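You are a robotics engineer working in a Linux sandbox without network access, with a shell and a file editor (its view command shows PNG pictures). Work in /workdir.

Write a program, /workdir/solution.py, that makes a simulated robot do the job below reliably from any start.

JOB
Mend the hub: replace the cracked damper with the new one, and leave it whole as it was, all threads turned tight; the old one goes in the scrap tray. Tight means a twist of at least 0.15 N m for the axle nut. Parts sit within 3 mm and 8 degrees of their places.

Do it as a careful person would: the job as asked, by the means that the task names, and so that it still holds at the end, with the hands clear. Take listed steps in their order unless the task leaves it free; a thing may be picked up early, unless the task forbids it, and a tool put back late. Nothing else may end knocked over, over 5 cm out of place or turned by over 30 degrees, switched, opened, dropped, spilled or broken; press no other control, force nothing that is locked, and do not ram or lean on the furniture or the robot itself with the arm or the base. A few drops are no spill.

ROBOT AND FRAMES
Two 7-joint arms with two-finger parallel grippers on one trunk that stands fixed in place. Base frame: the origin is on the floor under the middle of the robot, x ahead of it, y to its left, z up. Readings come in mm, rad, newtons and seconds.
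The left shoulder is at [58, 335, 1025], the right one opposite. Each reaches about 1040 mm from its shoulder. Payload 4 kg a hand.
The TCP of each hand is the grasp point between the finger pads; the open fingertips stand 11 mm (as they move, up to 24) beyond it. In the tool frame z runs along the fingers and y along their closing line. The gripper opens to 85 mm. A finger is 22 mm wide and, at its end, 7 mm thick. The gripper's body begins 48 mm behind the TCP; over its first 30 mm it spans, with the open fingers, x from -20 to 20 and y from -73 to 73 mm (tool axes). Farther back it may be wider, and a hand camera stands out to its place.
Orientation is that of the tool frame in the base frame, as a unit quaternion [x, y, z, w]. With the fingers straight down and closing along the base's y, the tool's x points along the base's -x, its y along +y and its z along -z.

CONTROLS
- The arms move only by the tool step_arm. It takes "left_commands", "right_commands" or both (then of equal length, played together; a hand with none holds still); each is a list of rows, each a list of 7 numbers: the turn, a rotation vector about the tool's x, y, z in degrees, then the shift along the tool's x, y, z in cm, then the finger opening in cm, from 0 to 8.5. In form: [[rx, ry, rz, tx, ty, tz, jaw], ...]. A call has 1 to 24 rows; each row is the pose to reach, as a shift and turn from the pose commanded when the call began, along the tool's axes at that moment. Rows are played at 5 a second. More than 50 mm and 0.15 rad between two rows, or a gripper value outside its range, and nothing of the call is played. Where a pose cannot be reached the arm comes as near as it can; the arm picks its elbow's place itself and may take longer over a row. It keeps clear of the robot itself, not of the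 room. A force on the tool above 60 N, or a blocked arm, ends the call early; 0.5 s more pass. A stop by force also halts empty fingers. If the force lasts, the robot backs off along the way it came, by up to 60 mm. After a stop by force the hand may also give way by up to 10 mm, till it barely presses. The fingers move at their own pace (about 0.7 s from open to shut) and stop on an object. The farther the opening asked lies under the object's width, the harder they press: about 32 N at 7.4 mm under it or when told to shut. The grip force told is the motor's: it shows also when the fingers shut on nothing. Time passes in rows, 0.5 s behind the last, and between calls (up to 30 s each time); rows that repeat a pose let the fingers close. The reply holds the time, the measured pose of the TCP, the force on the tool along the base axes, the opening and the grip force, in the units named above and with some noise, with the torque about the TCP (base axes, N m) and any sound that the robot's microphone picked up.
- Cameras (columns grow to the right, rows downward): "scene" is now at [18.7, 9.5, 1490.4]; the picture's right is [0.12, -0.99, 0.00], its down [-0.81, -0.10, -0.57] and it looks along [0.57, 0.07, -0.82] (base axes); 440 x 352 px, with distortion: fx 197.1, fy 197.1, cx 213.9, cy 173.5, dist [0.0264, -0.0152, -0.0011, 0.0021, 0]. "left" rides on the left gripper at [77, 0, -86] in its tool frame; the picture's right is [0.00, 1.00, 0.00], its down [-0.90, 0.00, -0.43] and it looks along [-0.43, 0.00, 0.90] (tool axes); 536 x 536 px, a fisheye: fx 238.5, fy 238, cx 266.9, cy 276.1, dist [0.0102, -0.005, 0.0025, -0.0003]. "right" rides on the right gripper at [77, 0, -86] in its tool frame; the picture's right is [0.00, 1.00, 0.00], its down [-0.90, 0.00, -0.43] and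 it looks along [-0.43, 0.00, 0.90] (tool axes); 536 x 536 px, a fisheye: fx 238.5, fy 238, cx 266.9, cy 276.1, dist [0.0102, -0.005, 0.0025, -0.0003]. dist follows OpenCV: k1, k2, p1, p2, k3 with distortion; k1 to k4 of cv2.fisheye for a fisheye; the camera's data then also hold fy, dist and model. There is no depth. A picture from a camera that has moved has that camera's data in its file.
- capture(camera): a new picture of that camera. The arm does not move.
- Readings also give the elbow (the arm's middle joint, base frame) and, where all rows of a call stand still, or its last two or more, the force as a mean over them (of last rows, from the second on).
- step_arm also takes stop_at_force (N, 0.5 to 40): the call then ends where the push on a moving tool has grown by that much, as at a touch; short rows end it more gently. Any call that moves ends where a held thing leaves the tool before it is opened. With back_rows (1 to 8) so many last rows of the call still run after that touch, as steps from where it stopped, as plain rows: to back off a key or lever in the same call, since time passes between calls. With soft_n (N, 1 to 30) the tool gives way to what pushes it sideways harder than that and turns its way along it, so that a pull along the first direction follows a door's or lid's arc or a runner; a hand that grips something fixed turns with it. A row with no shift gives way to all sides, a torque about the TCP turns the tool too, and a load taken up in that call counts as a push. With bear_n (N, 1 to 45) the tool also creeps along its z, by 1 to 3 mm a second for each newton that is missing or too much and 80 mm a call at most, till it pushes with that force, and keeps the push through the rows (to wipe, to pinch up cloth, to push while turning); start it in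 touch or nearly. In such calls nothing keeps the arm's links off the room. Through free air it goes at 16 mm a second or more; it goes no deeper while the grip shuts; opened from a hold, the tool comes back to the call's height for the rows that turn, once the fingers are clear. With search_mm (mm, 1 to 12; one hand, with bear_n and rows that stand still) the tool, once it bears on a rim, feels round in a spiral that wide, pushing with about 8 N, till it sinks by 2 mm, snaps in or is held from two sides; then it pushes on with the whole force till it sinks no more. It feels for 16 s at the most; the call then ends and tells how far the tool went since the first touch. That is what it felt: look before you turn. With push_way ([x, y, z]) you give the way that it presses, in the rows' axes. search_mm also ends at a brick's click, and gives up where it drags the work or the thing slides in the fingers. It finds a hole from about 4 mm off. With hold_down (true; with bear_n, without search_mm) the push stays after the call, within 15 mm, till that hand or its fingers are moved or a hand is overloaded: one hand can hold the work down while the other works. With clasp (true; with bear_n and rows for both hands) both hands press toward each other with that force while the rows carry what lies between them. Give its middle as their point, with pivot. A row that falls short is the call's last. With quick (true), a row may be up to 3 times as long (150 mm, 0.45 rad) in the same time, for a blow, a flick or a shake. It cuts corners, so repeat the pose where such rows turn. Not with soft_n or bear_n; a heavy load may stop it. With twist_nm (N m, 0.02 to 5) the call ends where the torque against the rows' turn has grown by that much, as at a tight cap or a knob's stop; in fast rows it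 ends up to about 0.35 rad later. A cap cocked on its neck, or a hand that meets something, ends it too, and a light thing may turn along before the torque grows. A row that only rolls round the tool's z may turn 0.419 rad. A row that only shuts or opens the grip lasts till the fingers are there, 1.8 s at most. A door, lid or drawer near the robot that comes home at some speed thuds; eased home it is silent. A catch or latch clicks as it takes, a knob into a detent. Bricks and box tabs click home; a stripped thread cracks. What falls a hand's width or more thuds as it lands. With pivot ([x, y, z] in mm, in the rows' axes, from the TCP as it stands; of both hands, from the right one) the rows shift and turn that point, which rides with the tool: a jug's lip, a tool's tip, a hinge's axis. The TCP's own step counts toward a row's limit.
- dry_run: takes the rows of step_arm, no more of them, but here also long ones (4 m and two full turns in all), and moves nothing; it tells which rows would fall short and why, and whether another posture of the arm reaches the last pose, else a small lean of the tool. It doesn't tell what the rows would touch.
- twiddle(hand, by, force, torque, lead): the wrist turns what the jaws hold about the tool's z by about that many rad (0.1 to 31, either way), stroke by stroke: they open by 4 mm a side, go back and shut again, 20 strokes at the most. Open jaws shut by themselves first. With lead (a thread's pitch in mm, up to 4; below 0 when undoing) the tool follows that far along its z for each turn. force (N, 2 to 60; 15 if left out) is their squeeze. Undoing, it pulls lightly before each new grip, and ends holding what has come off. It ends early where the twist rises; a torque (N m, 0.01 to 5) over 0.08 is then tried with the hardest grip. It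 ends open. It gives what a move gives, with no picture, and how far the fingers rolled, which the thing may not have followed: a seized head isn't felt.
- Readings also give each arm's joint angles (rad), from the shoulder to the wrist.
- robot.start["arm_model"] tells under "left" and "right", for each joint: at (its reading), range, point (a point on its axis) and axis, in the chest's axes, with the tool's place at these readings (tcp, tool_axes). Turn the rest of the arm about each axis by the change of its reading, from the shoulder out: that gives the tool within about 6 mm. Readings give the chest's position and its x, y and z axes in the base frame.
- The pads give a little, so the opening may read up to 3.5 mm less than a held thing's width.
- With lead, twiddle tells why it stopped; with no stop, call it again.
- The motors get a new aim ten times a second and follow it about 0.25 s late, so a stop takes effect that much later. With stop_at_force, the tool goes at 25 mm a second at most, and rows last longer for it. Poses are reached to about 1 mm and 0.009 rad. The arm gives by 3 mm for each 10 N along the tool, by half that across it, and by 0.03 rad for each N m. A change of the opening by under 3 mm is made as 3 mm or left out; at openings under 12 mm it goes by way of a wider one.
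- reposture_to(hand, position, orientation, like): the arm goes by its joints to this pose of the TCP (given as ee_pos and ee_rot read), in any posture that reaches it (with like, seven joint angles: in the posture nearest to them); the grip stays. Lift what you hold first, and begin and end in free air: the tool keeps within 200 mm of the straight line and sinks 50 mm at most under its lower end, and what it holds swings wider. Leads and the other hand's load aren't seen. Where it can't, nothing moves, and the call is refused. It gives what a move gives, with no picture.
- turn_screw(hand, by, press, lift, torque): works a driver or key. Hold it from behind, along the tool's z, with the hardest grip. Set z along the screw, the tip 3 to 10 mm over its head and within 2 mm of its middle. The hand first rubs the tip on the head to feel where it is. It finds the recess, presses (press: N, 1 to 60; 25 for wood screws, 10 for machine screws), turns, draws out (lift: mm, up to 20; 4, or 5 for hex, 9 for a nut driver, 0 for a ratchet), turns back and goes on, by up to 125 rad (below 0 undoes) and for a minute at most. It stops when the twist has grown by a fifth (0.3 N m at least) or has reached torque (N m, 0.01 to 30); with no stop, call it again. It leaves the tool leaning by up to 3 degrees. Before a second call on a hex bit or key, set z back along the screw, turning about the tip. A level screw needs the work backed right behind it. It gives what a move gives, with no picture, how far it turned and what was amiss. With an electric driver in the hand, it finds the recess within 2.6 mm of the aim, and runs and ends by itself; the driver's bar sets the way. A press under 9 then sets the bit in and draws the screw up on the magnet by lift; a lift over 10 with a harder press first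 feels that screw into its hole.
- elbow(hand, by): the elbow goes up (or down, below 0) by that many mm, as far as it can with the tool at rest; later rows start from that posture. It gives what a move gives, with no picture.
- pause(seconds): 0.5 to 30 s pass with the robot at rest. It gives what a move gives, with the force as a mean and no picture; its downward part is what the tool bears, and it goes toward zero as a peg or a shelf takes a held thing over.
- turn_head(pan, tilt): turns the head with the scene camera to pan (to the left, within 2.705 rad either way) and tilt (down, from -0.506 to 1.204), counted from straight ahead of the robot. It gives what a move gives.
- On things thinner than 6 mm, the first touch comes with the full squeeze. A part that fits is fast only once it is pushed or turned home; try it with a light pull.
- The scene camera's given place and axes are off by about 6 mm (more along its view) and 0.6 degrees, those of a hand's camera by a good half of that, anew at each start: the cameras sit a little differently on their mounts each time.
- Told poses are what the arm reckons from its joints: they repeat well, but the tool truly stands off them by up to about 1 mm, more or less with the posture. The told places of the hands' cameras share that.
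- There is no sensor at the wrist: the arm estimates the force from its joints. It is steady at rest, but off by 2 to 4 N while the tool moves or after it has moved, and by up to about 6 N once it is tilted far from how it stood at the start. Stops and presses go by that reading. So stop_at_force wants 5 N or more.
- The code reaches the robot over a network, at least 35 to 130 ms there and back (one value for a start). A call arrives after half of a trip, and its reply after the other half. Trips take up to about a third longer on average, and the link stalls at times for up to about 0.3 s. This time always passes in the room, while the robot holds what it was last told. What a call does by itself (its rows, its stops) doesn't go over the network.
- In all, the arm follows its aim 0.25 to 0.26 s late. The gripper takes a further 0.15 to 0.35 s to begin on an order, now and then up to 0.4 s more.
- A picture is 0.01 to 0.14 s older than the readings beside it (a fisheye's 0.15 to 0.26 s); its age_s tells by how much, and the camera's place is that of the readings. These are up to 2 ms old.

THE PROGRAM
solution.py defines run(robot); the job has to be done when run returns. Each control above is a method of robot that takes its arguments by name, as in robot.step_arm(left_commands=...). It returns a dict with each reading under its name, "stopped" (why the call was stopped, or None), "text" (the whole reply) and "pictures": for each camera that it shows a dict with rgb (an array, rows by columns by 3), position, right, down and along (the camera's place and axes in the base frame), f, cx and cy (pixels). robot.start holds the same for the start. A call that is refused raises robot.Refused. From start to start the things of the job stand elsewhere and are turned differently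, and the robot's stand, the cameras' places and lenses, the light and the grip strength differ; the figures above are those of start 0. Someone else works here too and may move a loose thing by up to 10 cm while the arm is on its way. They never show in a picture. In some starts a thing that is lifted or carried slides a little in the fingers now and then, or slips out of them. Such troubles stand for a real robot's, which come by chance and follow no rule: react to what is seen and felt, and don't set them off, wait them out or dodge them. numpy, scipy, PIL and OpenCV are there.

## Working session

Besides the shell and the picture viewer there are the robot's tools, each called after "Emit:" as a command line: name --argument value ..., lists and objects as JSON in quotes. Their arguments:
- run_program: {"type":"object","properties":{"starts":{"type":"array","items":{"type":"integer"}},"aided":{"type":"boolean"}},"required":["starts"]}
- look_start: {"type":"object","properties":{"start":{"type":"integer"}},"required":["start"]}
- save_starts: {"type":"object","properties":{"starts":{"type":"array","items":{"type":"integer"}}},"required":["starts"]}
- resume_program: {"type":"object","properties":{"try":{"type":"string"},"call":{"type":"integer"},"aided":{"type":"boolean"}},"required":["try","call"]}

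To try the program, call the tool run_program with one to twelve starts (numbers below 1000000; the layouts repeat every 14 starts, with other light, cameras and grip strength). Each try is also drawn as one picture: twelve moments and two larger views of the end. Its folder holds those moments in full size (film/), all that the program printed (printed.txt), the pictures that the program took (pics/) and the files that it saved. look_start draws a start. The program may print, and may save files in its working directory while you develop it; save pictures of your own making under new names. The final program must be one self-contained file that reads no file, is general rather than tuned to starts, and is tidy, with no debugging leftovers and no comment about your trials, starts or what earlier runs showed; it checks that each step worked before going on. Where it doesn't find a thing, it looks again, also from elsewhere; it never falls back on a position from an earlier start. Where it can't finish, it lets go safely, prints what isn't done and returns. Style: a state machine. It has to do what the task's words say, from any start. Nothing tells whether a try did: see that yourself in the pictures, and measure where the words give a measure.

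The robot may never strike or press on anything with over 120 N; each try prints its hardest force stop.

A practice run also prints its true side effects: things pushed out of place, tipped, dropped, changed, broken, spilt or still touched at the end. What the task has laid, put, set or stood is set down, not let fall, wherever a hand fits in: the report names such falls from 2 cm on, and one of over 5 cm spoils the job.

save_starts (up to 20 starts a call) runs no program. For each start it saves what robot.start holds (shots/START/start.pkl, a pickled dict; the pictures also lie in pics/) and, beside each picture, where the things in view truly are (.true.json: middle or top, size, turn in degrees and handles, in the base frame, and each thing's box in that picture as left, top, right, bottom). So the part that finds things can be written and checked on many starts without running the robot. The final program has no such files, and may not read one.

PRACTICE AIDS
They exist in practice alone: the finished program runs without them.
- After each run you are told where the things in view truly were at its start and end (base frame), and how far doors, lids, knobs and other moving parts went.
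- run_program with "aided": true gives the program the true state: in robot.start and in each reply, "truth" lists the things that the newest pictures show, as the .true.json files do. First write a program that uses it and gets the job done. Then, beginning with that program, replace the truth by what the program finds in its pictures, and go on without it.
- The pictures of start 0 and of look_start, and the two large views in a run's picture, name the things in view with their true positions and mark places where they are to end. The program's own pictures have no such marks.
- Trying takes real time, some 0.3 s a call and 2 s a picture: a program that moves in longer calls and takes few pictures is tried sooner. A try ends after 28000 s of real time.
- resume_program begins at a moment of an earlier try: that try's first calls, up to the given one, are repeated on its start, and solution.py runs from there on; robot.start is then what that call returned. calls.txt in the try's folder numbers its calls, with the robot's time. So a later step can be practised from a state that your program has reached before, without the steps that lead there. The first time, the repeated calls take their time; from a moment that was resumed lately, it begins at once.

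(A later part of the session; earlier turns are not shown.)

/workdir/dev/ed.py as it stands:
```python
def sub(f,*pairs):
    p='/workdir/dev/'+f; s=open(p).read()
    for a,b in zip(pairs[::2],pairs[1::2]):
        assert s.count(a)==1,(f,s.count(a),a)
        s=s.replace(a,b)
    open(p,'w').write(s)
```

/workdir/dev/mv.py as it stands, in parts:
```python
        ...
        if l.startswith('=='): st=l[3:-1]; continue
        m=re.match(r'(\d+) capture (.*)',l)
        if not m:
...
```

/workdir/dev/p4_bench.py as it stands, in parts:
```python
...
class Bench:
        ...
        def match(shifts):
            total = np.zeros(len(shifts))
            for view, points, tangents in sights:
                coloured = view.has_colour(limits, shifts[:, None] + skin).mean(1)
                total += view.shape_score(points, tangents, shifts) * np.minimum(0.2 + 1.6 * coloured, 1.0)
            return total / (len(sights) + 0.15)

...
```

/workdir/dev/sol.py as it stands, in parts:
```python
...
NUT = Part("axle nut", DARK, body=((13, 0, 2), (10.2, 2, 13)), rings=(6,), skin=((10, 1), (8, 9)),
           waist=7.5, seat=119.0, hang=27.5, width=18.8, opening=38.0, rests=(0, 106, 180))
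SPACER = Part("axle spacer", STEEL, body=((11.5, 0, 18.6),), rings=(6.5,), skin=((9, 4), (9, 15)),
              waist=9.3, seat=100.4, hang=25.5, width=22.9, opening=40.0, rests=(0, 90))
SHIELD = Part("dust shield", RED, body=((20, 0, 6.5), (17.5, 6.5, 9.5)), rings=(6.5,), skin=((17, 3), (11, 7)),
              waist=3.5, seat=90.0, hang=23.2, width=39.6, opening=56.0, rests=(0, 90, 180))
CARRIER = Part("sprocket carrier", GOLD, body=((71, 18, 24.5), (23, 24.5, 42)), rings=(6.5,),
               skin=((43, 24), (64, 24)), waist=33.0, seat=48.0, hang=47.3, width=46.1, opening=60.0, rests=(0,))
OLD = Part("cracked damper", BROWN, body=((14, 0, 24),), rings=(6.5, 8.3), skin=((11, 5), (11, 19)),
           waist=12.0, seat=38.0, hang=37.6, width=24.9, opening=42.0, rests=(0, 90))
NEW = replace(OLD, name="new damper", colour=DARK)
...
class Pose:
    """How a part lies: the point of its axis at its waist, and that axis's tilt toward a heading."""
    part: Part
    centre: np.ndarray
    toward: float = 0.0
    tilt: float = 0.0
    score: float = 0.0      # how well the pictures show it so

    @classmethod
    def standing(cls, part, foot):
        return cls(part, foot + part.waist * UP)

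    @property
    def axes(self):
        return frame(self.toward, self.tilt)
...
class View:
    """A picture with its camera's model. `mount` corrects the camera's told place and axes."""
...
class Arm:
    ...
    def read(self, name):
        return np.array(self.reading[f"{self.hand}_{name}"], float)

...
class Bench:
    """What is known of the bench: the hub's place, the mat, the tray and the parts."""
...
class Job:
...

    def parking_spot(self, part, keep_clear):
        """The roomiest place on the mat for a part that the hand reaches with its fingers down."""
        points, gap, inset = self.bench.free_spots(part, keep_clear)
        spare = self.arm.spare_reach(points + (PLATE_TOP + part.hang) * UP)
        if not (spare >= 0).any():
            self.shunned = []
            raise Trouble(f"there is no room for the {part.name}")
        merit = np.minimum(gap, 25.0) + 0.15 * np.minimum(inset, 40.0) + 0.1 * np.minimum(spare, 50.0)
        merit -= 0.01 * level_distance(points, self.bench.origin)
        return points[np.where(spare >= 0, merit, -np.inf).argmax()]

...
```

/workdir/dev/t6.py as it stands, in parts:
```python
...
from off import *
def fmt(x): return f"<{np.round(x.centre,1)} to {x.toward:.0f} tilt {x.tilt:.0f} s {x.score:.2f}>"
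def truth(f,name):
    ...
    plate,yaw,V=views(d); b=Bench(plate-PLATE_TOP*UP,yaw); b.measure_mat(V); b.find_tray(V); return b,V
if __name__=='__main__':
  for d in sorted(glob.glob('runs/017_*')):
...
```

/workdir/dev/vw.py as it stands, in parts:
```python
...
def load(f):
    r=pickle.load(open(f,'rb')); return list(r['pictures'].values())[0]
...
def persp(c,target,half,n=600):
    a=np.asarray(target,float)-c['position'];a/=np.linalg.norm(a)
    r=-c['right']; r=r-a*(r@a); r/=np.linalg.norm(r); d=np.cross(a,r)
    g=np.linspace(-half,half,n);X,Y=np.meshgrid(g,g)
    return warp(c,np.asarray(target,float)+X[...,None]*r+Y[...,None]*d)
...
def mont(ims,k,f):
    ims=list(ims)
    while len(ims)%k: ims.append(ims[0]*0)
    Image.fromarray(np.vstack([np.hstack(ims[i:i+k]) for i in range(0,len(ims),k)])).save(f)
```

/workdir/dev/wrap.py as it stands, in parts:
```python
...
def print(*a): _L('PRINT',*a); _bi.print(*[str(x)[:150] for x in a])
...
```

Emit:
run_program --starts '[0,1,2,3,4,5,6,7,8,9,10,11]' --aided true

```text
start 0: the program ran to its end; ended at 1099 s after 453 calls; force stops 0; side effects: none; picture: runs/018_start0/film.png
truly, at the start (base frame, mm): damper middle [526.0, 91.0, 752.0], turned -132.0 degrees; sprocket carrier middle [627.0, -12.0, 809.0], turned -45.0 degrees; dust shield middle [627.0, -12.0, 835.0], turned -45.0 degrees; axle spacer middle [627.0, -12.0, 850.0], turned -45.0 degrees; axle nut middle [627.0, -12.0, 866.0], turned -45.0 degrees; scrap tray top [497.0, -68.0, 744.0], turned 79.0 degrees; scrap tray middle [497.0, -68.0, 753.0], turned 79.0 degrees
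truly, at the end (base frame, mm): damper middle [526.0, 91.0, 752.0], turned -132.0 degrees; damper middle [627.0, -45.0, 790.0], turned -45.0 degrees; sprocket carrier middle [627.0, -12.0, 809.0], turned -45.0 degrees; dust shield middle [627.0, -12.0, 836.0], turned -45.0 degrees; axle spacer middle [491.0, -103.0, 753.0], turned 114.0 degrees; axle nut middle [697.0, -117.0, 747.0], turned -120.0 degrees; cracked damper middle [594.0, -12.0, 790.0], turned -45.0 degrees; scrap tray top [493.0, -76.0, 744.0], turned 77.0 degrees
inject axle spacer 49
park: the held thing left the tool (injected)
Not done: the new damper is not fitted; the axle spacer is not fitted; the axle nut is not fitted; the nut is not tightened; the cracked damper has no
calls 453 real 746 surveys 24 rescues 0

start 1: the program ran to its end; ended at 1139 s after 460 calls; force stops 0; side effects: none; picture: runs/018_start1/film.png
truly, at the start (base frame, mm): damper middle [558.0, 145.0, 752.0], turned -80.0 degrees; sprocket carrier middle [663.0, 23.0, 809.0], turned -45.0 degrees; dust shield middle [663.0, 23.0, 835.0], turned -45.0 degrees; axle nut middle [663.0, 23.0, 866.0], turned -45.0 degrees; scrap tray top [513.0, -18.0, 744.0], turned 65.0 degrees; scrap tray middle [513.0, -18.0, 753.0], turned 65.0 degrees
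truly, at the end (base frame, mm): sprocket carrier middle [662.0, 23.0, 809.0], turned 135.0 degrees; dust shield middle [663.0, 23.0, 836.0], turned -45.0 degrees; axle spacer middle [559.0, -51.0, 753.0], turned 114.0 degrees; axle nut middle [548.0, 83.0, 747.0], turned 28.0 degrees; cracked damper middle [582.0, -96.0, 756.0], turned -164.0 degrees; scrap tray top [582.0, -93.0, 744.0], turned -30.0 degrees
inject axle nut 60
park: the held thing left the tool (injected)
fetch: the jaws did not shut on the axle nut
inject axle spacer 24
park: the held thing left the tool (injected)
inject sprocket carrier 159
park: the held thing left the tool (injected)
inject sprocket carrier 134
fit: the held thing left the tool (injected)
fit: the dust shield stopped 21 mm short of its seat
fit: the axle spacer stopped 36 mm short of its seat
fit: the axle spacer stopped 36 mm short of its seat
fit: the axle spacer stopped 36 mm short of its seat
Not done: the axle spacer is not fitted; the axle nut is not fitted; the nut is not tightened; the cracked damper has not been seen in the tray at the
calls 460 real 705 surveys 8 rescues 1

start 2: the program ran to its end; ended at 1510 s after 553 calls; force stops 0; side effects: none; picture: runs/018_start2/film.png
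truly, at the start (base frame, mm): damper middle [600.0, -24.0, 752.0], turned 86.0 degrees; sprocket carrier middle [663.0, 94.0, 809.0], turned -45.0 degrees; dust shield middle [663.0, 94.0, 835.0], turned -45.0 degrees; axle spacer middle [663.0, 94.0, 850.0], turned -45.0 degrees; axle nut middle [663.0, 94.0, 866.0], turned -45.0 degrees; scrap tray top [516.0, 58.0, 744.0], turned 133.0 degrees; scrap tray middle [516.0, 58.0, 753.0], turned 133.0 degrees
truly, at the end (base frame, mm): damper middle [601.0, -23.0, 752.0], turned 86.0 degrees; sprocket carrier middle [663.0, 94.0, 809.0], turned -45.0 degrees; dust shield middle [546.0, -59.0, 745.0], turned -175.0 degrees; axle spacer middle [628.0, -88.0, 749.0], turned -30.0 degrees; axle nut middle [669.0, -25.0, 747.0], turned -130.0 degrees; scrap tray top [516.0, 58.0, 744.0], turned 133.0 degrees
inject axle nut 93
park: the held thing left the tool (injected)
inject dust shield 23
park: the held thing left the tool (injected)
stand_up: stopped in row 19 (left hand): the held thing left the tool; the commanded pose is now the measured one
Not done: the new damper is not fitted; the dust shield is not fitted; the axle spacer is not fitted; the axle nut is not fitted; the nut is not tight
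calls 553 real 765 surveys 17 rescues 15

start 3: the program ran to its end; ended at 1547 s after 566 calls; force stops 0; side effects: none; picture: runs/018_start3/film.png
truly, at the start (base frame, mm): damper middle [689.0, 7.0, 752.0], turned -107.0 degrees; sprocket carrier middle [663.0, 165.0, 809.0], turned -45.0 degrees; dust shield middle [663.0, 165.0, 835.0], turned -45.0 degrees; axle spacer middle [663.0, 165.0, 850.0], turned -45.0 degrees; axle nut middle [663.0, 165.0, 866.0], turned -45.0 degrees; scrap tray top [533.0, 93.0, 744.0], turned -5.0 degrees; scrap tray middle [533.0, 93.0, 753.0], turned -5.0 degrees
truly, at the end (base frame, mm): damper middle [663.0, 198.0, 790.0], turned -45.0 degrees; damper middle [689.0, 7.0, 752.0], turned -107.0 degrees; sprocket carrier middle [663.0, 165.0, 809.0], turned -45.0 degrees; dust shield middle [423.0, 147.0, 745.0], turned 144.0 degrees; axle spacer middle [609.0, 281.0, 749.0], turned -30.0 degrees; axle nut middle [622.0, 5.0, 747.0], turned 164.0 degrees; scrap tray top [533.0, 93.0, 744.0], turned -5.0 degrees
inject dust shield 48
park: the held thing left the tool (injected)
stand_up: stopped in row 10 (left hand): the held thing left the tool; the commanded pose is now the measured one
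Not done: the new damper is not fitted; the dust shield is not fitted; the axle spacer is not fitted; the axle nut is not fitted; the nut is not tight
calls 566 real 796 surveys 17 rescues 15

start 4: the program ran to its end; ended at 1538 s after 571 calls; force stops 0; side effects: none; picture: runs/018_start4/film.png
truly, at the start (base frame, mm): damper middle [500.0, -110.0, 752.0], turned -64.0 degrees; sprocket carrier middle [592.0, -48.0, 809.0], turned -45.0 degrees; dust shield middle [592.0, -48.0, 835.0], turned -45.0 degrees; axle nut middle [592.0, -48.0, 866.0], turned -45.0 degrees; scrap tray top [455.0, -6.0, 744.0], turned 45.0 degrees; scrap tray middle [455.0, -6.0, 753.0], turned 45.0 degrees; leaflet middle [740.0, 84.0, 873.0], turned -46.0 degrees
truly, at the end (base frame, mm): damper middle [500.0, -110.0, 752.0], turned -64.0 degrees; sprocket carrier middle [592.0, -48.0, 809.0], turned -45.0 degrees; dust shield middle [437.0, -143.0, 745.0], turned 67.0 degrees; axle spacer middle [657.0, -155.0, 749.0], turned -120.0 degrees; axle nut middle [540.0, 67.0, 747.0], turned 0.0 degrees; cracked damper middle [559.0, -47.0, 790.0], turned -45.0 degrees; scrap tray top [455.0, -6.0, 744.0], turned 45.0 degrees
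inject dust shield 117
park: the held thing left the tool (injected)
Not done: the new damper is not fitted; the dust shield is not fitted; the axle spacer is not fitted; the axle nut is not fitted; the nut is not tight
calls 571 real 796 surveys 16 rescues 16

start 5: the program ran to its end; ended at 1527 s after 555 calls; force stops 0; side effects: none; picture: runs/018_start5/film.png
truly, at the start (base frame, mm): damper middle [520.0, -24.0, 752.0], turned 35.0 degrees; sprocket carrier middle [627.0, -83.0, 809.0], turned -45.0 degrees; dust shield middle [627.0, -83.0, 835.0], turned -45.0 degrees; axle nut middle [627.0, -83.0, 866.0], turned -45.0 degrees; scrap tray top [690.0, -221.0, 744.0], turned -127.0 degrees
truly, at the end (base frame, mm): damper middle [520.0, -24.0, 752.0], turned 35.0 degrees; sprocket carrier middle [627.0, -83.0, 809.0], turned -45.0 degrees; dust shield middle [546.0, -168.0, 745.0], turned 99.0 degrees; axle spacer middle [567.0, 31.0, 749.0], turned 0.0 degrees; axle nut middle [579.0, -199.0, 747.0], turned -180.0 degrees; scrap tray top [690.0, -221.0, 744.0], turned -127.0 degrees
inject dust shield 112
park: the held thing left the tool (injected)
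Not done: the new damper is not fitted; the dust shield is not fitted; the axle spacer is not fitted; the axle nut is not fitted; the nut is not tight
calls 555 real 865 surveys 16 rescues 16

start 6: the program ran to its end; ended at 568 s after 179 calls; force stops 0; side effects: none; picture: runs/018_start6/film.png
truly, at the start (base frame, mm): damper middle [518.0, -68.0, 752.0], turned -170.0 degrees; sprocket carrier middle [663.0, -48.0, 809.0], turned -45.0 degrees; dust shield middle [663.0, -48.0, 835.0], turned -45.0 degrees; axle spacer middle [663.0, -48.0, 850.0], turned -45.0 degrees; axle nut middle [663.0, -48.0, 866.0], turned -45.0 degrees; scrap tray top [579.0, 50.0, 744.0], turned -171.0 degrees; scrap tray middle [579.0, 50.0, 753.0], turned -171.0 degrees; leaflet middle [808.0, 98.0, 873.0], turned -45.0 degrees
truly, at the end (base frame, mm): damper middle [518.0, -68.0, 752.0], turned -170.0 degrees; damper middle [663.0, -81.0, 790.0], turned -45.0 degrees; sprocket carrier middle [662.0, -48.0, 809.0], turned -45.0 degrees; dust shield middle [663.0, -47.0, 836.0], turned -45.0 degrees; axle spacer middle [586.0, -20.0, 752.0], turned 165.0 degrees; axle nut middle [567.0, -131.0, 747.0], turned -15.0 degrees; cracked damper middle [630.0, -48.0, 790.0], turned -45.0 degrees; scrap tray top [579.0, 50.0, 744.0], turned -171.0 degrees
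inject axle spacer 71
park: the held thing left the tool (injected)
fetch: the jaws did not shut on the axle spacer
rescue: the fingers cannot get at the axle spacer where it lies
rescue: the fingers cannot get at the axle spacer where it lies
rescue: the fingers cannot get at the axle spacer where it lies
rescue: the fingers cannot get at the axle spacer where it lies
rescue: the fingers cannot get at the axle spacer where it lies
rescue: the fingers cannot get at the axle spacer where it lies
rescue: the fingers cannot get at the axle spacer where it lies
rescue: the fingers cannot get at the axle spacer where it lies
Not done: the new damper is not fitted; the axle spacer is not fitted; the axle nut is not fitted; the nut is not tightened; the cracked damper has no
calls 179 real 446 surveys 9 rescues 8

start 7: the program ran to its end; ended at 365 s after 88 calls; force stops 0; side effects: none; picture: runs/018_start7/film.png
truly, at the start (base frame, mm): damper middle [576.0, -25.0, 752.0], turned -105.0 degrees; sprocket carrier middle [698.0, -83.0, 809.0], turned -45.0 degrees; dust shield middle [698.0, -83.0, 835.0], turned -45.0 degrees; axle spacer middle [698.0, -83.0, 850.0], turned -45.0 degrees; axle nut middle [698.0, -83.0, 866.0], turned -45.0 degrees; scrap tray top [615.0, -217.0, 744.0], turned -4.0 degrees; scrap tray middle [615.0, -217.0, 753.0], turned -4.0 degrees
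truly, at the end (base frame, mm): damper middle [576.0, -25.0, 752.0], turned -105.0 degrees; sprocket carrier middle [698.0, -83.0, 809.0], turned -45.0 degrees; axle spacer middle [731.0, -210.0, 749.0], turned -131.0 degrees; scrap tray top [615.0, -217.0, 744.0], turned -4.0 degrees; scrap tray middle [615.0, -217.0, 753.0], turned -4.0 degrees; red tape measure middle [998.0, -196.0, 749.0], turned -20.0 degrees; leaflet middle [843.0, 63.0, 873.0], turned -45.0 degrees; blue t-shirt middle [1058.0, -450.0, 765.0], its own corners (two of the hem, then the upper outer ends) [[1021.0, -467.0, 742.0], [1085.0, -473.0, 779.0], [1150.0, -510.0, 758.0], [947.0, -413.0, 741.0]], the middle of its top edge [1181.0, -404.0, 745.0], 22% lying open
inject dust shield 23
park: the held thing left the tool (injected)
rescue: the fingers cannot get at the dust shield where it lies
recover: step_arm was refused: 8.52 is not a number from 0 to 8.5
recover: step_arm was refused: 8.52 is not a number from 0 to 8.5
recover: step_arm was refused: 8.52 is not a number from 0 to 8.5
recover: step_arm was refused: 8.52 is not a number from 0 to 8.5
recover: step_arm was refused: 8.52 is not a number from 0 to 8.5
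recover: step_arm was refused: 8.52 is not a number from 0 to 8.5
recover: step_arm was refused: 8.52 is not a number from 0 to 8.5
recover: step_arm was refused: 8.52 is not a number from 0 to 8.5
leaving: step_arm was refused: 8.52 is not a number from 0 to 8.5
leaving: step_arm was refused: 8.52 is not a number from 0 to 8.5
Not done: the new damper is not fitted; the dust shield is not fitted; the axle spacer is not fitted; the axle nut is not fitted; the nut is not tight
calls 88 real 251 surveys 1 rescues 1

start 8: the program ran to its end; ended at 502 s after 157 calls; force stops 0; side effects: none; picture: runs/018_start8/film.png
truly, at the start (base frame, mm): damper middle [680.0, -176.0, 752.0], turned 65.0 degrees; sprocket carrier middle [592.0, -48.0, 809.0], turned -45.0 degrees; dust shield middle [592.0, -48.0, 835.0], turned -45.0 degrees; axle spacer middle [592.0, -48.0, 850.0], turned -45.0 degrees; axle nut middle [592.0, -48.0, 866.0], turned -45.0 degrees; scrap tray top [463.0, -108.0, 744.0], turned 166.0 degrees; scrap tray middle [463.0, -108.0, 753.0], turned 166.0 degrees
truly, at the end (base frame, mm): damper middle [625.0, -48.0, 790.0], turned -45.0 degrees; damper middle [680.0, -176.0, 752.0], turned 65.0 degrees; damper middle [592.0, -81.0, 790.0], turned -45.0 degrees; sprocket carrier middle [592.0, -48.0, 809.0], turned -45.0 degrees; dust shield middle [-58.0, -195.0, 51.0], turned 86.0 degrees; axle spacer middle [471.0, -8.0, 749.0], turned -75.0 degrees; axle nut middle [521.0, 57.0, 747.0], turned 16.0 degrees; scrap tray top [463.0, -108.0, 744.0], turned 166.0 degrees; red tape measure middle [892.0, -161.0, 749.0], turned -20.0 degrees; leaflet middle [751.0, 84.0, 873.0], turned -47.0 degrees; blue t-shirt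 middle [952.0, -415.0, 765.0], its own corners (two of the hem, then the upper outer ends) [[915.0, -432.0, 742.0], [979.0, -438.0, 779.0], [1043.0, -475.0, 758.0], [841.0, -377.0, 741.0]], the middle of its top edge [1074.0, -368.0, 745.0], 22% lying open; scrap tray middle [463.0, -108.0, 753.0], turned 166.0 degrees
inject dust shield 24
park: the held thing left the tool (injected)
survey: not found: dust shield
recover: step_arm was refused: 8.52 is not a number from 0 to 8.5
recover: step_arm was refused: 8.52 is not a number from 0 to 8.5
recover: step_arm was refused: 8.52 is not a number from 0 to 8.5
recover: step_arm was refused: 8.52 is not a number from 0 to 8.5
leaving: step_arm was refused: 8.52 is not a number from 0 to 8.5
leaving: step_arm was refused: 8.52 is not a number from 0 to 8.5
Not done: the new damper is not fitted; the dust shield is not fitted; the axle spacer is not fitted; the axle nut is not fitted; the nut is not tight
calls 157 real 332 surveys 1 rescues 0

start 9: the program ran to its end; ended at 881 s after 355 calls; force stops 0; side effects: none; picture: runs/018_start9/film.png
truly, at the start (base frame, mm): damper middle [571.0, -177.0, 752.0], turned -154.0 degrees; sprocket carrier middle [627.0, -12.0, 809.0], turned -45.0 degrees; dust shield middle [627.0, -12.0, 835.0], turned -45.0 degrees; axle spacer middle [627.0, -12.0, 850.0], turned -45.0 degrees; axle nut middle [627.0, -12.0, 866.0], turned -45.0 degrees; scrap tray top [486.0, -82.0, 744.0], turned -9.0 degrees; scrap tray middle [486.0, -82.0, 753.0], turned -9.0 degrees; leaflet middle [784.0, 122.0, 873.0], turned -45.0 degrees
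truly, at the end (base frame, mm): damper middle [594.0, -12.0, 790.0], turned 24.0 degrees; sprocket carrier middle [627.0, -12.0, 809.0], turned -44.0 degrees; dust shield middle [656.0, -52.0, 819.0], turned -70.0 degrees; axle spacer middle [576.0, 90.0, 749.0], turned -55.0 degrees; axle nut middle [633.0, -144.0, 747.0], turned 121.0 degrees; cracked damper middle [488.0, -79.0, 756.0], turned 36.0 degrees; scrap tray top [487.0, -81.0, 744.0], turned -9.0 degrees
undo_nut: stopped in row 5 (right hand): the held thing left the tool; the commanded pose is now the measured one
inject axle spacer 24
park: the held thing left the tool (injected)
rescue: the fingers came down on something at the axle spacer
rescue: the fingers came down on something at the axle spacer
rescue: the fingers came down on something at the axle spacer
rescue: the fingers came down on something at the axle spacer
rescue: the fingers came down on something at the axle spacer
inject sprocket carrier 144
park: the held thing left the tool (injected)
inject new damper 33
fit: the held thing left the tool (injected)
inject dust shield 49
fit: the held thing left the tool (injected)
Not done: the dust shield is not fitted; the axle spacer is not fitted; the axle nut is not fitted; the nut is not tightened; the cracked damper has n
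calls 355 real 568 surveys 10 rescues 6

start 10: the program ran to its end; ended at 852 s after 315 calls; force stops 0; side effects: none; picture: runs/018_start10/film.png
truly, at the start (base frame, mm): damper middle [636.0, -190.0, 752.0], turned -27.0 degrees; sprocket carrier middle [627.0, -12.0, 809.0], turned -45.0 degrees; dust shield middle [627.0, -12.0, 835.0], turned -45.0 degrees; axle spacer middle [627.0, -12.0, 850.0], turned -45.0 degrees; axle nut middle [627.0, -12.0, 866.0], turned -45.0 degrees; scrap tray top [543.0, 74.0, 744.0], turned 24.0 degrees; scrap tray middle [543.0, 74.0, 753.0], turned 24.0 degrees
truly, at the end (base frame, mm): damper middle [660.0, -12.0, 790.0], turned -45.0 degrees; damper middle [627.0, 21.0, 790.0], turned -45.0 degrees; damper middle [595.0, -12.0, 791.0], turned -56.0 degrees; damper middle [627.0, -45.0, 790.0], turned -45.0 degrees; sprocket carrier middle [512.0, -5.0, 772.0], turned -31.0 degrees; dust shield middle [581.0, -147.0, 745.0], turned -65.0 degrees; axle spacer middle [475.0, -173.0, 749.0], turned -24.0 degrees; axle nut middle [559.0, -110.0, 747.0], turned -98.0 degrees; cracked damper middle [558.0, 91.0, 756.0], turned 73.0 degrees; scrap tray top [559.0, 93.0, 744.0], turned 27.0 degrees
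inject axle spacer 13
park: the held thing left the tool (injected)
fetch: the jaws did not shut on the axle spacer
inject sprocket carrier 162
park: the held thing left the tool (injected)
fetch: the jaws did not shut on the axle nut
fetch: the jaws did not shut on the axle nut
inject sprocket carrier 123
fit: the held thing left the tool (injected)
rescue: the fingers came down on something at the sprocket carrier
rescue: the fingers came down on something at the sprocket carrier
rescue: the fingers came down on something at the sprocket carrier
rescue: the fingers came down on something at the sprocket carrier
Not done: the sprocket carrier is not fitted; the dust shield is not fitted; the axle spacer is not fitted; the axle nut is not fitted; the nut is not
calls 315 real 577 surveys 9 rescues 4

start 11: the program ran to its end; ended at 1118 s after 449 calls; force stops 0; side effects: none; picture: runs/018_start11/film.png
truly, at the start (base frame, mm): damper middle [468.0, 411.0, 752.0], turned 50.0 degrees; sprocket carrier middle [452.0, 585.0, 809.0], turned 0.0 degrees; dust shield middle [452.0, 585.0, 835.0], turned 0.0 degrees; axle spacer middle [452.0, 585.0, 850.0], turned 0.0 degrees; axle nut middle [452.0, 585.0, 866.0], turned 0.0 degrees; scrap tray top [326.0, 495.0, 744.0], turned 15.0 degrees; scrap tray middle [326.0, 495.0, 753.0], turned 15.0 degrees; leaflet middle [473.0, 794.0, 873.0], turned 0.0 degrees
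truly, at the end (base frame, mm): damper middle [468.0, 411.0, 752.0], turned 50.0 degrees; sprocket carrier middle [452.0, 585.0, 809.0], turned 0.0 degrees; dust shield middle [452.0, 585.0, 836.0], turned 0.0 degrees; axle spacer middle [488.0, 594.0, 823.0], turned -13.0 degrees; axle nut middle [331.0, 607.0, 747.0], turned 60.0 degrees; scrap tray top [326.0, 495.0, 744.0], turned 15.0 degrees; scrap tray middle [326.0, 495.0, 753.0], turned 15.0 degrees
inject axle spacer 36
park: the held thing left the tool (injected)
Not done: the new damper is not fitted; the axle spacer is not fitted; the axle nut is not fitted; the nut is not tightened; the cracked damper has no
calls 449 real 740 surveys 25 rescues 0
```

```bash
cd /workdir; cat > dev/lg.py <<'E'
import sys,re,ast
# lg.py run start [from-marker-count] [lines] [name]: compact log from the n-th INJECT on
f=f'/workdir/runs/{sys.argv[1]}_start{sys.argv[2]}/log.txt'; k=sys.argv[3] if len(sys.argv)>3 else '1'; N=int(sys.argv[4]) if len(sys.argv)>4 else 40
full=len(sys.argv)>5
L=open(f).read().split('\n')
i=[n for n,l in enumerate(L) if l.startswith('INJECT')][int(k)-1] if k.isdigit() else next(n for n,l in enumerate(L) if k in l)-6
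name=None; out=[]; last=None
for n,l in enumerate(L):
    m=re.match(r'INJECT (\D+) \d|== \w+ (\D+) \d',l)
    if m: name=(m[1] or m[2]).strip().replace('new ','')
    if n<i: continue
    m=re.match(r'(\d+) capture (.*)',l)
    if m:
        t=[x[1:] for x in ast.literal_eval(m[2]) if x[0]==name]
        if t and t!=last: out.append(f'{m[1]} truth {t}'); last=t
    elif re.match(r'\d+ ',l):
        if full: out.append(l[:200])
    elif 'find_tray -> True' not in l and 'parking_spot' not in l: out.append(l[:250])
print('\n'.join(out[:N]))
E
for s in 0 11 4; do echo "#### $s"; python3 dev/lg.py 018 $s 1 22; done
```

```text
#### 0
INJECT axle spacer 49.0
PRINT park: the held thing left the tool (injected)
== recover axle spacer 60
== survey axle spacer 63
65 truth [([491.0, -103.0, 753.0], 114.0, 0)]
   . find_tray  -> True 0.2s
   . guesses  -> (<axle spacer [ 492.1 -102.3  753.1] to 0 tilt 0 s 0.54>, <axle spacer [282.3 -95.  751.3] to 77 tilt 90 s 0.25>, <axle spacer [689.5  22.3 829.3] to -16 tilt 73 s 0.25>, <axle spacer [694.5  13.8 843.3] to 31 tilt 52 s 0.24>, <axle 
   . second look <axle spacer [ 491.6 -102.3  753.1] to 0 tilt 0 s 0.53>
   . note (<axle spacer [ 491.6 -102.3  753.1] to 0 tilt 0 s 0.53>) -> None 0.0s
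== fetch axle spacer 75
   . see_standing (axle spacer, [ 491.6 -102.3  743.8], 12.00) -> None 0.0s
== survey axle spacer 78
   . find_tray  -> True 0.2s
   . guesses  -> (<axle spacer [ 491.5 -102.   753.1] to 0 tilt 0 s 0.57>, <axle spacer [ 487.6 -222.   749.1] to 0 tilt 0 s 0.32>, <axle spacer [251.5 -84.3 751.3] to -3 tilt 90 s 0.29>, <axle spacer [266.  -97.5 751.3] to 123 tilt 90 s 0.26>, <axle
   . second look <axle spacer [ 492.  -102.   753.1] to 0 tilt 0 s 0.54>
   . note (<axle spacer [ 492.  -102.   753.1] to 0 tilt 0 s 0.54>) -> None 0.0s
== fetch axle spacer 91
   . see_standing (axle spacer, [ 492.  -102.   743.8], 12.00) -> None 0.0s
== survey axle spacer 94
   . find_tray  -> True 0.2s
   . guesses  -> (<axle spacer [ 492.  -102.   753.1] to 0 tilt 0 s 0.58>, <axle spacer [ 488.1 -222.   749.1] to 0 tilt 0 s 0.32>, <axle spacer [257.  -82.8 751.3] to 99 tilt 90 s 0.30>, <axle spacer [266.  -97.  751.3] to 126 tilt 90 s 0.27>, <axle
   . second look <axle spacer [ 492.  -102.5  753.1] to 0 tilt 0 s 0.55>
#### 11
INJECT axle spacer 36.0
PRINT park: the held thing left the tool (injected)
== recover axle spacer 48
== survey axle spacer 51
53 truth [([488.0, 594.0, 823.0], -13.0, 0)]
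   . find_tray  -> True 0.2s
   . guesses  -> (<axle spacer [488.7 592.9 821.7] to 0 tilt 0 s 0.50>, <axle spacer [486.2 592.9 841.9] to 144 tilt 42 s 0.43>, <axle spacer [474.8 420.1 773.2] to 0 tilt 0 s 0.39>, <axle spacer [427.3 325.3 751.4] to 112 tilt 90 s 0.31>, <axle spac
   . second look <axle spacer [488.7 592.9 821.7] to 0 tilt 0 s 0.48>
   . note (<axle spacer [488.7 592.9 821.7] to 0 tilt 0 s 0.48>) -> None 0.0s
== fetch axle spacer 63
   . see_standing (axle spacer, [488.7 592.9 812.4], 12.00) -> None 0.0s
== survey axle spacer 66
   . find_tray  -> True 0.2s
   . guesses  -> (<axle spacer [488.7 592.9 821.7] to 0 tilt 0 s 0.47>, <axle spacer [490.2 600.9 841.4] to -152 tilt 58 s 0.44>, <axle spacer [473.8 420.1 773.2] to 0 tilt 0 s 0.38>, <axle spacer [415.7 344.3 751.4] to 154 tilt 90 s 0.28>, <axle spa
   . second look <axle spacer [488.7 592.9 821.7] to 0 tilt 0 s 0.50>
   . note (<axle spacer [488.7 592.9 821.7] to 0 tilt 0 s 0.50>) -> None 0.0s
== fetch axle spacer 79
   . see_standing (axle spacer, [488.7 592.9 812.4], 12.00) -> None 0.0s
== survey axle spacer 82
   . find_tray  -> True 0.2s
   . guesses  -> (<axle spacer [488.7 592.9 821.7] to 0 tilt 0 s 0.48>, <axle spacer [475.8 420.1 773.2] to 0 tilt 0 s 0.40>, <axle spacer [487.7 583.9 839.9] to 0 tilt 24 s 0.30>, <axle spacer [415.2 344.3 751.4] to 145 tilt 90 s 0.29>, <axle spacer
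   . second look <axle spacer [487.7 592.9 820.7] to -27 tilt 0 s 0.51>
#### 4
INJECT dust shield 117.0
PRINT park: the held thing left the tool (injected)
== recover dust shield 64
== survey dust shield 67
69 truth [([452.0, -98.0, 745.0], -157.0, 180)]
   . find_tray  -> True 0.2s
   . guesses  -> (<dust shield [452.6 -97.1 745.4] to 0 tilt 180 s 0.50>, <dust shield [ 456.5 -103.3  759.4] to 280 tilt 90 s 0.19>, <dust shield [455.6 -80.  759.4] to 214 tilt 90 s 0.19>) 5.3s
   . second look <dust shield [453.1 -97.6 745.4] to 0 tilt 180 s 0.50>
   . note (<dust shield [453.1 -97.6 745.4] to 0 tilt 180 s 0.50>) -> None 0.0s
== rescue dust shield 79
   . awkward_grip (<dust shield [453.1 -97.6 745.4] to 0 tilt 180 s 0.50>) -> ([449.1 -90.7 765.6], 300.00, -35.00) 0.5s
   . feel_down (765.55) -> 765.70 0.0s
   . lift (dust shield) -> None 0.0s
== stand_up dust shield 87
   . feel_down (759.14) -> 761.20 0.0s
== survey dust shield 94
98 truth [([443.0, -144.0, 745.0], -139.0, 0)]
   . find_tray  -> True 0.2s
   . guesses  -> (<dust shield [ 443.6 -143.3  745.4] to 0 tilt 180 s 0.53>, <dust shield [ 861.2 -162.9  759.4] to 311 tilt 90 s 0.39>, <dust shield [ 433.9 -144.3  759.4] to 9 tilt 90 s 0.18>) 1.3s
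   . second look <dust shield [ 443.6 -143.8  745.4] to 0 tilt 180 s 0.51>
   . note (<dust shield [ 443.6 -143.8  745.4] to 0 tilt 180 s 0.51>) -> None 0.0s
== rescue dust shield 108
```

```bash
cd /workdir; cat > dev/ld.py <<'E'
import sys,glob,pickle,re,time; sys.path.insert(0,'/workdir/dev')
from sol import *
import vw,dr
PARTS={p.name:p for p in (NUT,SPACER,SHIELD,CARRIER,OLD,NEW)}
def fmt(x): return f"<{np.round(x.centre,1)} to {x.toward:.0f} tilt {x.tilt:.0f} s {x.score:.2f}>"
def cap(run,start,n):
    r=pickle.load(open(f'/workdir/runs/{run}_start{start}/c{n:03d}.pkl','rb'))
    v=View(list(r['pictures'].values())[0],r['mount']); b=None
    if r['bench']:
        b=Bench(0,0); vars(b).update(r['bench']); b.fitted={PARTS[n] for n in b.fitted}
        b.loose={PARTS[n]:Pose(PARTS[n],*q) for n,q in b.loose.items()}
    return v,b,r
def caps(run,start): return sorted(int(f[-7:-4]) for f in glob.glob(f'/workdir/runs/{run}_start{start}/c[0-9]*.pkl'))
def tr(r,part):
    n=part.name.replace('new ','')
    return [(np.array(t['centre']),t['yaw'],t['tilt']) for t in r.get('truth',[]) if t['name']==n and 'centre' in t]
E
cat > dev/t8.py <<'E'
from ld import *
ims=[]
def add(run,s,n,c,half=40):
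    v,b,r=cap(run,s,n); ims.append(vw.persp(v.picture,c,half,270))
print(caps('018',4)); print(caps('018',0)[:20],caps('018',11)[:18])
for n in (74,76,78): add('018',4,n,[452,-98,745])
add('018',0,77,[491,-103,753])
for n in (103,105,107): add('018',4,n,[443,-144,745])
add('018',11,65,[488,594,823])
for s,n in ((0,68),(3,68),(5,68),(9,68)):
    ns=[k for k in caps('017',s) if 58<k<75]
    for k in ns:
        r=pickle.load(open(f'runs/017_start{s}/c{k:03d}.pkl','rb')); t=tr(r,SHIELD)
        if t and t[0][0][2]<750: ims.append(vw.persp(list(r['pictures'].values())[0],t[0][0],30,270)); break
vw.mont(ims,4,'dev/o.png')
E
python3 dev/t8.py
```

```text
[4, 6, 8, 10, 16, 18, 20, 32, 39, 49, 56, 69, 71, 73, 75, 77, 79, 98, 100, 102, 104, 106, 108, 130, 132, 134, 136, 138, 140, 162, 164, 166, 168, 170, 172, 194, 196, 198, 200, 202, 204, 226, 228, 230, 232, 234, 236, 258, 260, 262, 264, 266, 268, 289, 291, 293, 295, 297, 299, 320, 322, 324, 326, 328, 330, 352, 354, 356, 358, 360, 362, 384, 386, 388, 390, 392, 394, 415, 417, 419, 421, 423, 425, 447, 449, 451, 453, 455, 457, 478, 480, 482, 484, 486, 488, 509, 511, 513, 515, 517, 519, 540, 542, 544, 546, 548, 550]
[4, 6, 8, 10, 16, 18, 20, 33, 40, 43, 45, 47, 49, 51, 53, 65, 67, 69, 71, 73] [4, 6, 8, 10, 16, 18, 20, 33, 40, 53, 55, 57, 59, 61, 63, 66, 69, 71]Traceback (most recent call last):
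  File "/workdir/dev/t8.py", line 6, in <module>
    for n in (74,76,78): add('018',4,n,[452,-98,745])
                         ~~~^^^^^^^^^^^^^^^^^^^^^^^^^
  File "/workdir/dev/t8.py", line 4, in add
    v,b,r=cap(run,s,n); ims.append(vw.persp(v.picture,c,half,270))
          ~~~^^^^^^^^^
  File "/workdir/dev/ld.py", line 7, in cap
    r=pickle.load(open(f'/workdir/runs/{run}_start{start}/c{n:03d}.pkl','rb'))
                  ~~~~^^^^^^^^^^^^^^^^^^^^^^^^^^^^^^^^^^^^^^^^^^^^^^^^^^^^^^^
FileNotFoundError: [Errno 2] No such file or directory: '/workdir/runs/018_start4/c074.pkl'
```

View /workdir/dev/o.png

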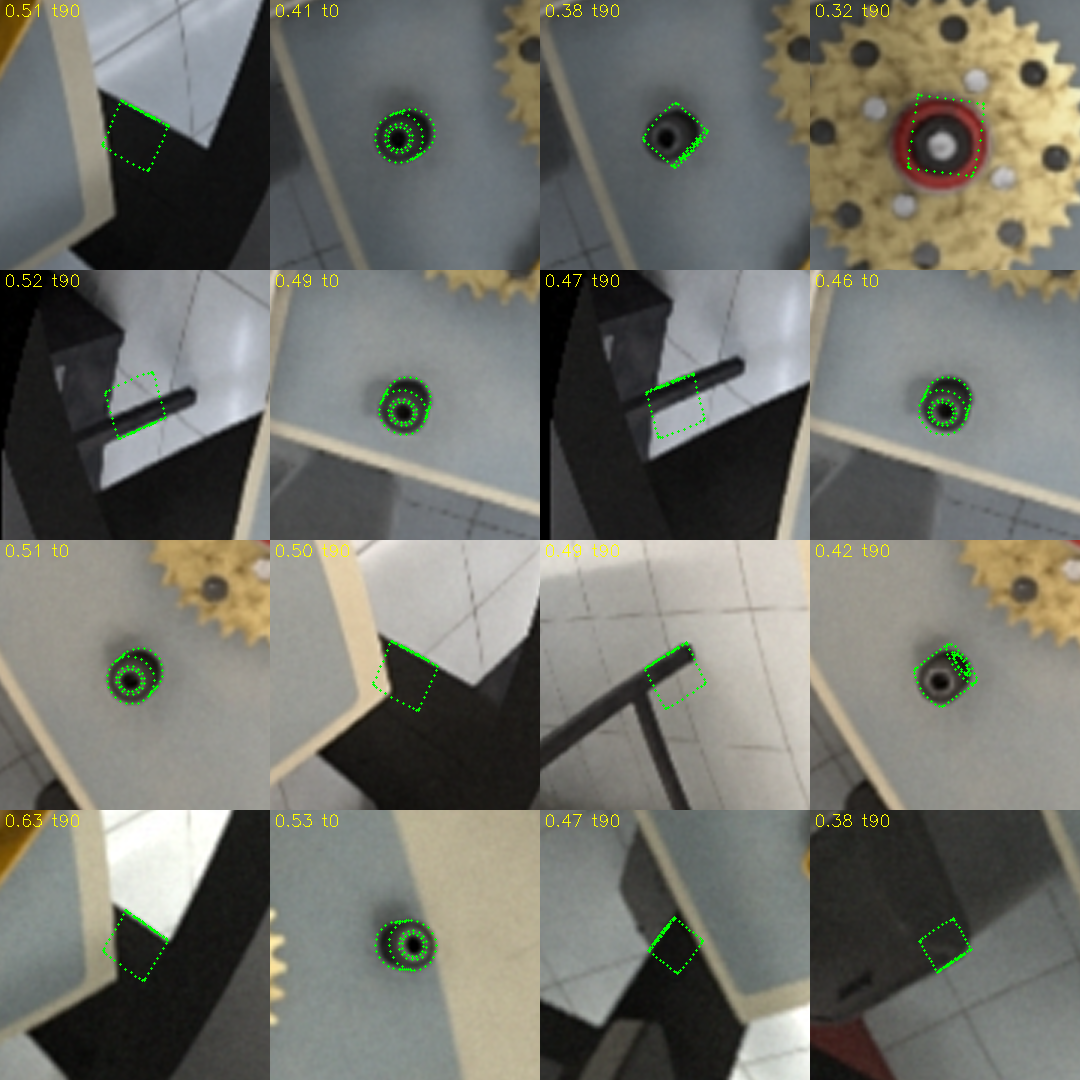

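```bash
cd /workdir; sed -i 's/(74,76,78)/(75,77,79)/; s/(103,105,107)/(104,106,108)/; s/11,65,/11,66,/; s/0,77,/0,78,/; /^print/d' dev/t8.py; ls runs/018_start0/c07*; python3 dev/t8.py
```

```text
runs/018_start0/c071.pkl
runs/018_start0/c073.pkl
runs/018_start0/c075.pkl
runs/018_start0/c078.pkl
```

View /workdir/dev/o.png

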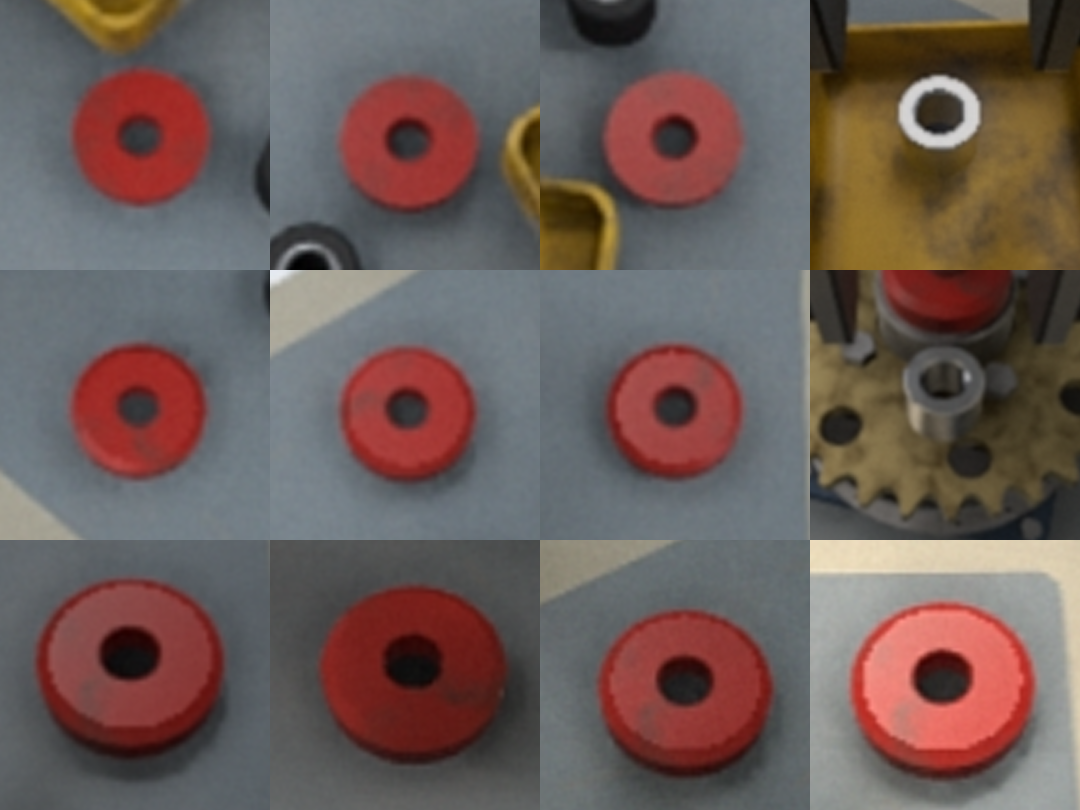

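```bash
cd /workdir; cat > dev/ds.py <<'E'
from ld import *
import ast
def second_looks(run):
    """(run,start,[capture numbers],part,found centre, truth) for each second look"""
    out=[]
    for d in sorted(glob.glob(f'/workdir/runs/{run}_start*')):
        s=int(re.findall(r'\d+$',d)[0]); ns=[]; T=[]
        for l in open(d+'/log.txt'):
            m=re.match(r'(\d+) capture (.*)',l)
            if m: ns.append(int(m[1])); T.append(ast.literal_eval(m[2]))
            m=re.match(r'\s+\. second look <(\D+?) \[(.*?)\] to (\S+) tilt (\S+) s (\S+)>',l)
            if m:
                c=np.array(m[2].split(),float); nm=m[1].replace('new ','')
                t=[x[1:] for tt in T[-3:] for x in tt if x[0]==nm]
                t=min(t,key=lambda x:np.linalg.norm(c-x[0])) if t else None
                out.append((run,s,ns[-3:],PARTS[m[1]],c,float(m[4]),float(m[5]),t))
    return out
if __name__=='__main__':
    seen=set()
    for run,s,ns,p,c,tilt,sc,t in second_looks(sys.argv[1]):
        key=(s,p.name,tuple(np.round(c/4)),tilt,t and t[2])
        if key in seen or (p is NEW and ns[0]<25) or (p is SHIELD and s in (2,3,4,5) and ns[0]>170): continue
        seen.add(key); print(s,ns[0],p.name,c,tilt,sc,'| truth',t and (np.round(c-t[0],1),t[2]))
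E
python3 dev/ds.py 018
```

```text
0 49 axle nut [ 697.  -116.1  747.3] 0.0 0.36 | truth (array([0. , 0.9, 0.3]), 0)
0 71 axle spacer [ 491.6 -102.3  753.1] 0.0 0.53 | truth (array([0.6, 0.7, 0.1]), 0)
1 40 axle nut [ 492.1 -267.4  750.8] 106.0 0.02 | truth (array([-115.9, -318.4,  -70.2]), 0)
1 46 axle nut [302.8 131.8 750.8] 106.0 0.13 | truth (array([-305.2,   80.8,  -70.2]), 0)
1 52 axle nut [557.8 145.3 771. ] 0.0 0.38 | truth (array([-50.2,  94.3, -50. ]), 0)
1 76 axle nut [607.7  50.5 819.5] 0.0 0.35 | truth (array([-0.3, -0.5, -1.5]), 0)
1 117 axle spacer [462.6 -53.3 752.8] 0.0 0.59 | truth (array([-1.4, -0.3, -0.2]), 0)
1 180 sprocket carrier [551.8 -90.  772.5] 0.0 0.39 | truth (array([-0.2, -1. , 11.5]), 0)
1 242 sprocket carrier [588.6 -79.  772.5] 0.0 0.29 | truth (array([-4.4, -1. ,  2.5]), 24)
1 274 sprocket carrier [589.4 -79.5 779.5] 24.0 0.42 | truth (array([-3.6, -1.5,  9.5]), 24)
1 303 sprocket carrier [560.7 -67.8 772.5] 0.0 0.41 | truth (array([-0.3,  0.2, 11.5]), 0)
10 59 axle spacer [ 639.1 -187.6  772.9] 0.0 0.35 | truth (array([164.1, -14.6,  23.9]), 180)
10 83 axle spacer [ 474.5 -172.9  748.9] 0.0 0.46 | truth (array([-0.5,  0.1, -0.1]), 180)
10 127 sprocket carrier [478.  -32.5 772.6] 0.0 0.45 | truth (array([-1. , -0.5,  9.6]), 4)
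10 133 axle nut [657.   -9.  809.1] 0.0 0.38 | truth (array([ 98. , 101. ,  62.1]), 0)
10 157 axle nut [624.   23.  809.1] 0.0 0.37 | truth (array([ 65. , 133. ,  62.1]), 0)
10 185 axle nut [ 558.  -109.9  747.1] 0.0 0.4 | truth (array([-1. ,  0.1,  0.1]), 0)
10 248 sprocket carrier [510.5  -8.  780.6] 25.0 0.41 | truth (array([-3.5,  0. ,  8.6]), 22)
10 266 sprocket carrier [509.5  -6.6 779.6] 21.0 0.41 | truth (array([-4.5,  1.4,  7.6]), 22)
10 285 sprocket carrier [509.7  -5.5 778.6] 21.0 0.41 | truth (array([-3.3,  0.5,  6.6]), 21)
10 304 sprocket carrier [509.   -4.8 780.6] 22.0 0.42 | truth (array([-4. ,  1.2,  8.6]), 21)
11 59 axle spacer [488.7 592.9 821.7] 0.0 0.48 | truth (array([ 0.7, -1.1, -1.3]), 0)
2 41 axle nut [322.9 123.1 751.5] 106.0 0.14 | truth (array([-346.1,  148.1,    4.5]), 0)
2 47 axle nut [668.9 -26.2 747.7] 0.0 0.39 | truth (array([-0.1, -1.2,  0.7]), 0)
2 77 axle spacer [628.4 -89.7 749.5] 0.0 0.55 | truth (array([ 0.4, -1.7,  0.5]), 0)
2 99 dust shield [528.9 -62.3 746.2] 180.0 0.55 | truth (array([ 0.9, -1.3,  1.2]), 0)
2 129 dust shield [545.9 -64.3 746.2] 180.0 0.53 | truth (array([ 0.9, -1.3,  1.2]), 180)
2 160 dust shield [546.9 -61.6 746.2] 180.0 0.54 | truth (array([ 0.9, -1.6,  1.2]), 0)
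3 49 axle nut [304.3 160.3 751.6] 106.0 0.13 | truth (array([-317.7,  155.3,    4.6]), 0)
3 55 axle nut [317.3 150.5 751.6] 106.0 0.12 | truth (array([-304.7,  145.5,    4.6]), 0)
3 61 axle nut [688.1   8.2 771.8] 0.0 0.36 | truth (array([66.1,  3.2, 24.8]), 0)
3 77 axle nut [342.2 150.1 751.6] 106.0 0.09 | truth (array([-279.8,  145.1,    4.6]), 0)
3 83 axle nut [621.2   4.3 747.8] 0.0 0.36 | truth (array([-0.8, -0.7,  0.8]), 0)
3 122 dust shield [606.  164.4 821.3] 171.0 0.47 | truth (array([-1. ,  0.4, -0.7]), 170)
3 151 dust shield [617.  -70.4 746.3] 180.0 0.51 | truth (array([0. , 0.6, 1.3]), 0)
4 75 dust shield [453.1 -97.6 745.4] 180.0 0.5 | truth (array([1.1, 0.4, 0.4]), 180)
4 104 dust shield [ 443.6 -143.8  745.4] 180.0 0.51 | truth (array([0.6, 0.2, 0.4]), 0)
4 136 dust shield [ 446.1 -141.3  745.4] 180.0 0.51 | truth (array([ 0.1, -0.3,  0.4]), 180)
4 168 dust shield [ 444.9 -140.5  745.4] 180.0 0.51 | truth (array([0.9, 0.5, 0.4]), 0)
5 76 dust shield [ 608.1 -174.7  745.9] 180.0 0.52 | truth (array([ 1.1, -0.7,  0.9]), 0)
5 107 dust shield [ 539.4 -142.6  745.9] 180.0 0.53 | truth (array([ 1.4, -0.6,  0.9]), 0)
5 136 dust shield [ 541.  -149.9  745.9] 180.0 0.52 | truth (array([ 1. , -0.9,  0.9]), 0)
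5 167 dust shield [ 550.  -174.7  745.9] 180.0 0.52 | truth (array([ 1. , -0.7,  0.9]), 180)
6 58 axle spacer [521.6 -66.7 773.6] 0.0 0.3 | truth (array([-64.4, -46.7,  21.6]), 90)
6 82 axle spacer [585.6 -18.6 751.8] 90.0 0.37 | truth (array([-0.4,  1.4, -0.2]), 90)
6 121 axle spacer [586.1 -19.6 751.8] 90.0 0.35 | truth (array([ 0.1,  0.4, -0.2]), 90)
7 74 dust shield [ 973.8 -188.8  760.1] 90.0 0.3 | truth (array([1020.8,  -13.8,  709.1]), 180)
8 75 dust shield [ 884.6 -164.3  746.2] 180.0 0.25 | truth (array([942.6,  30.7, 695.2]), 0)
8 93 dust shield [ 878.  -175.6  760.2] 90.0 0.21 | truth (array([936. ,  19.4, 709.2]), 0)
8 99 dust shield [264.8  39.5 760.2] 90.0 0.02 | truth (array([322.8, 234.5, 709.2]), 0)
8 123 dust shield [328.7  -8.6 760.2] 90.0 0.04 | truth (array([386.7, 186.4, 709.2]), 0)
8 129 dust shield [ 876.7 -160.5  746.2] 180.0 0.24 | truth (array([934.7,  34.5, 695.2]), 0)
8 135 dust shield [349.3   1.6 760.2] 90.0 0.04 | truth (array([407.3, 196.6, 709.2]), 0)
9 39 axle nut [626.8 -12.3 867.2] 0.0 0.27 | truth (array([ 1.8, -1.3, -6.8]), 26)
9 78 axle spacer [645.8 -38.3 824.7] 90.0 0.52 | truth (array([-0.2,  1.7, -1.3]), 90)
9 138 axle spacer [646.3 -39.3 824.7] 90.0 0.5 | truth (array([ 0.3,  0.7, -1.3]), 90)
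9 210 axle spacer [576.4  91.1 750. ] 0.0 0.55 | truth (array([0.4, 1.1, 1. ]), 180)
9 254 sprocket carrier [494.6  54.6 773.7] 0.0 0.44 | truth (array([-0.4,  1.6, 12.7]), 0)
9 296 new damper [583.3 -25.8 803.7] 0.0 0.53 | truth (array([ 0.3,  1.2, -0.3]), 180)
```

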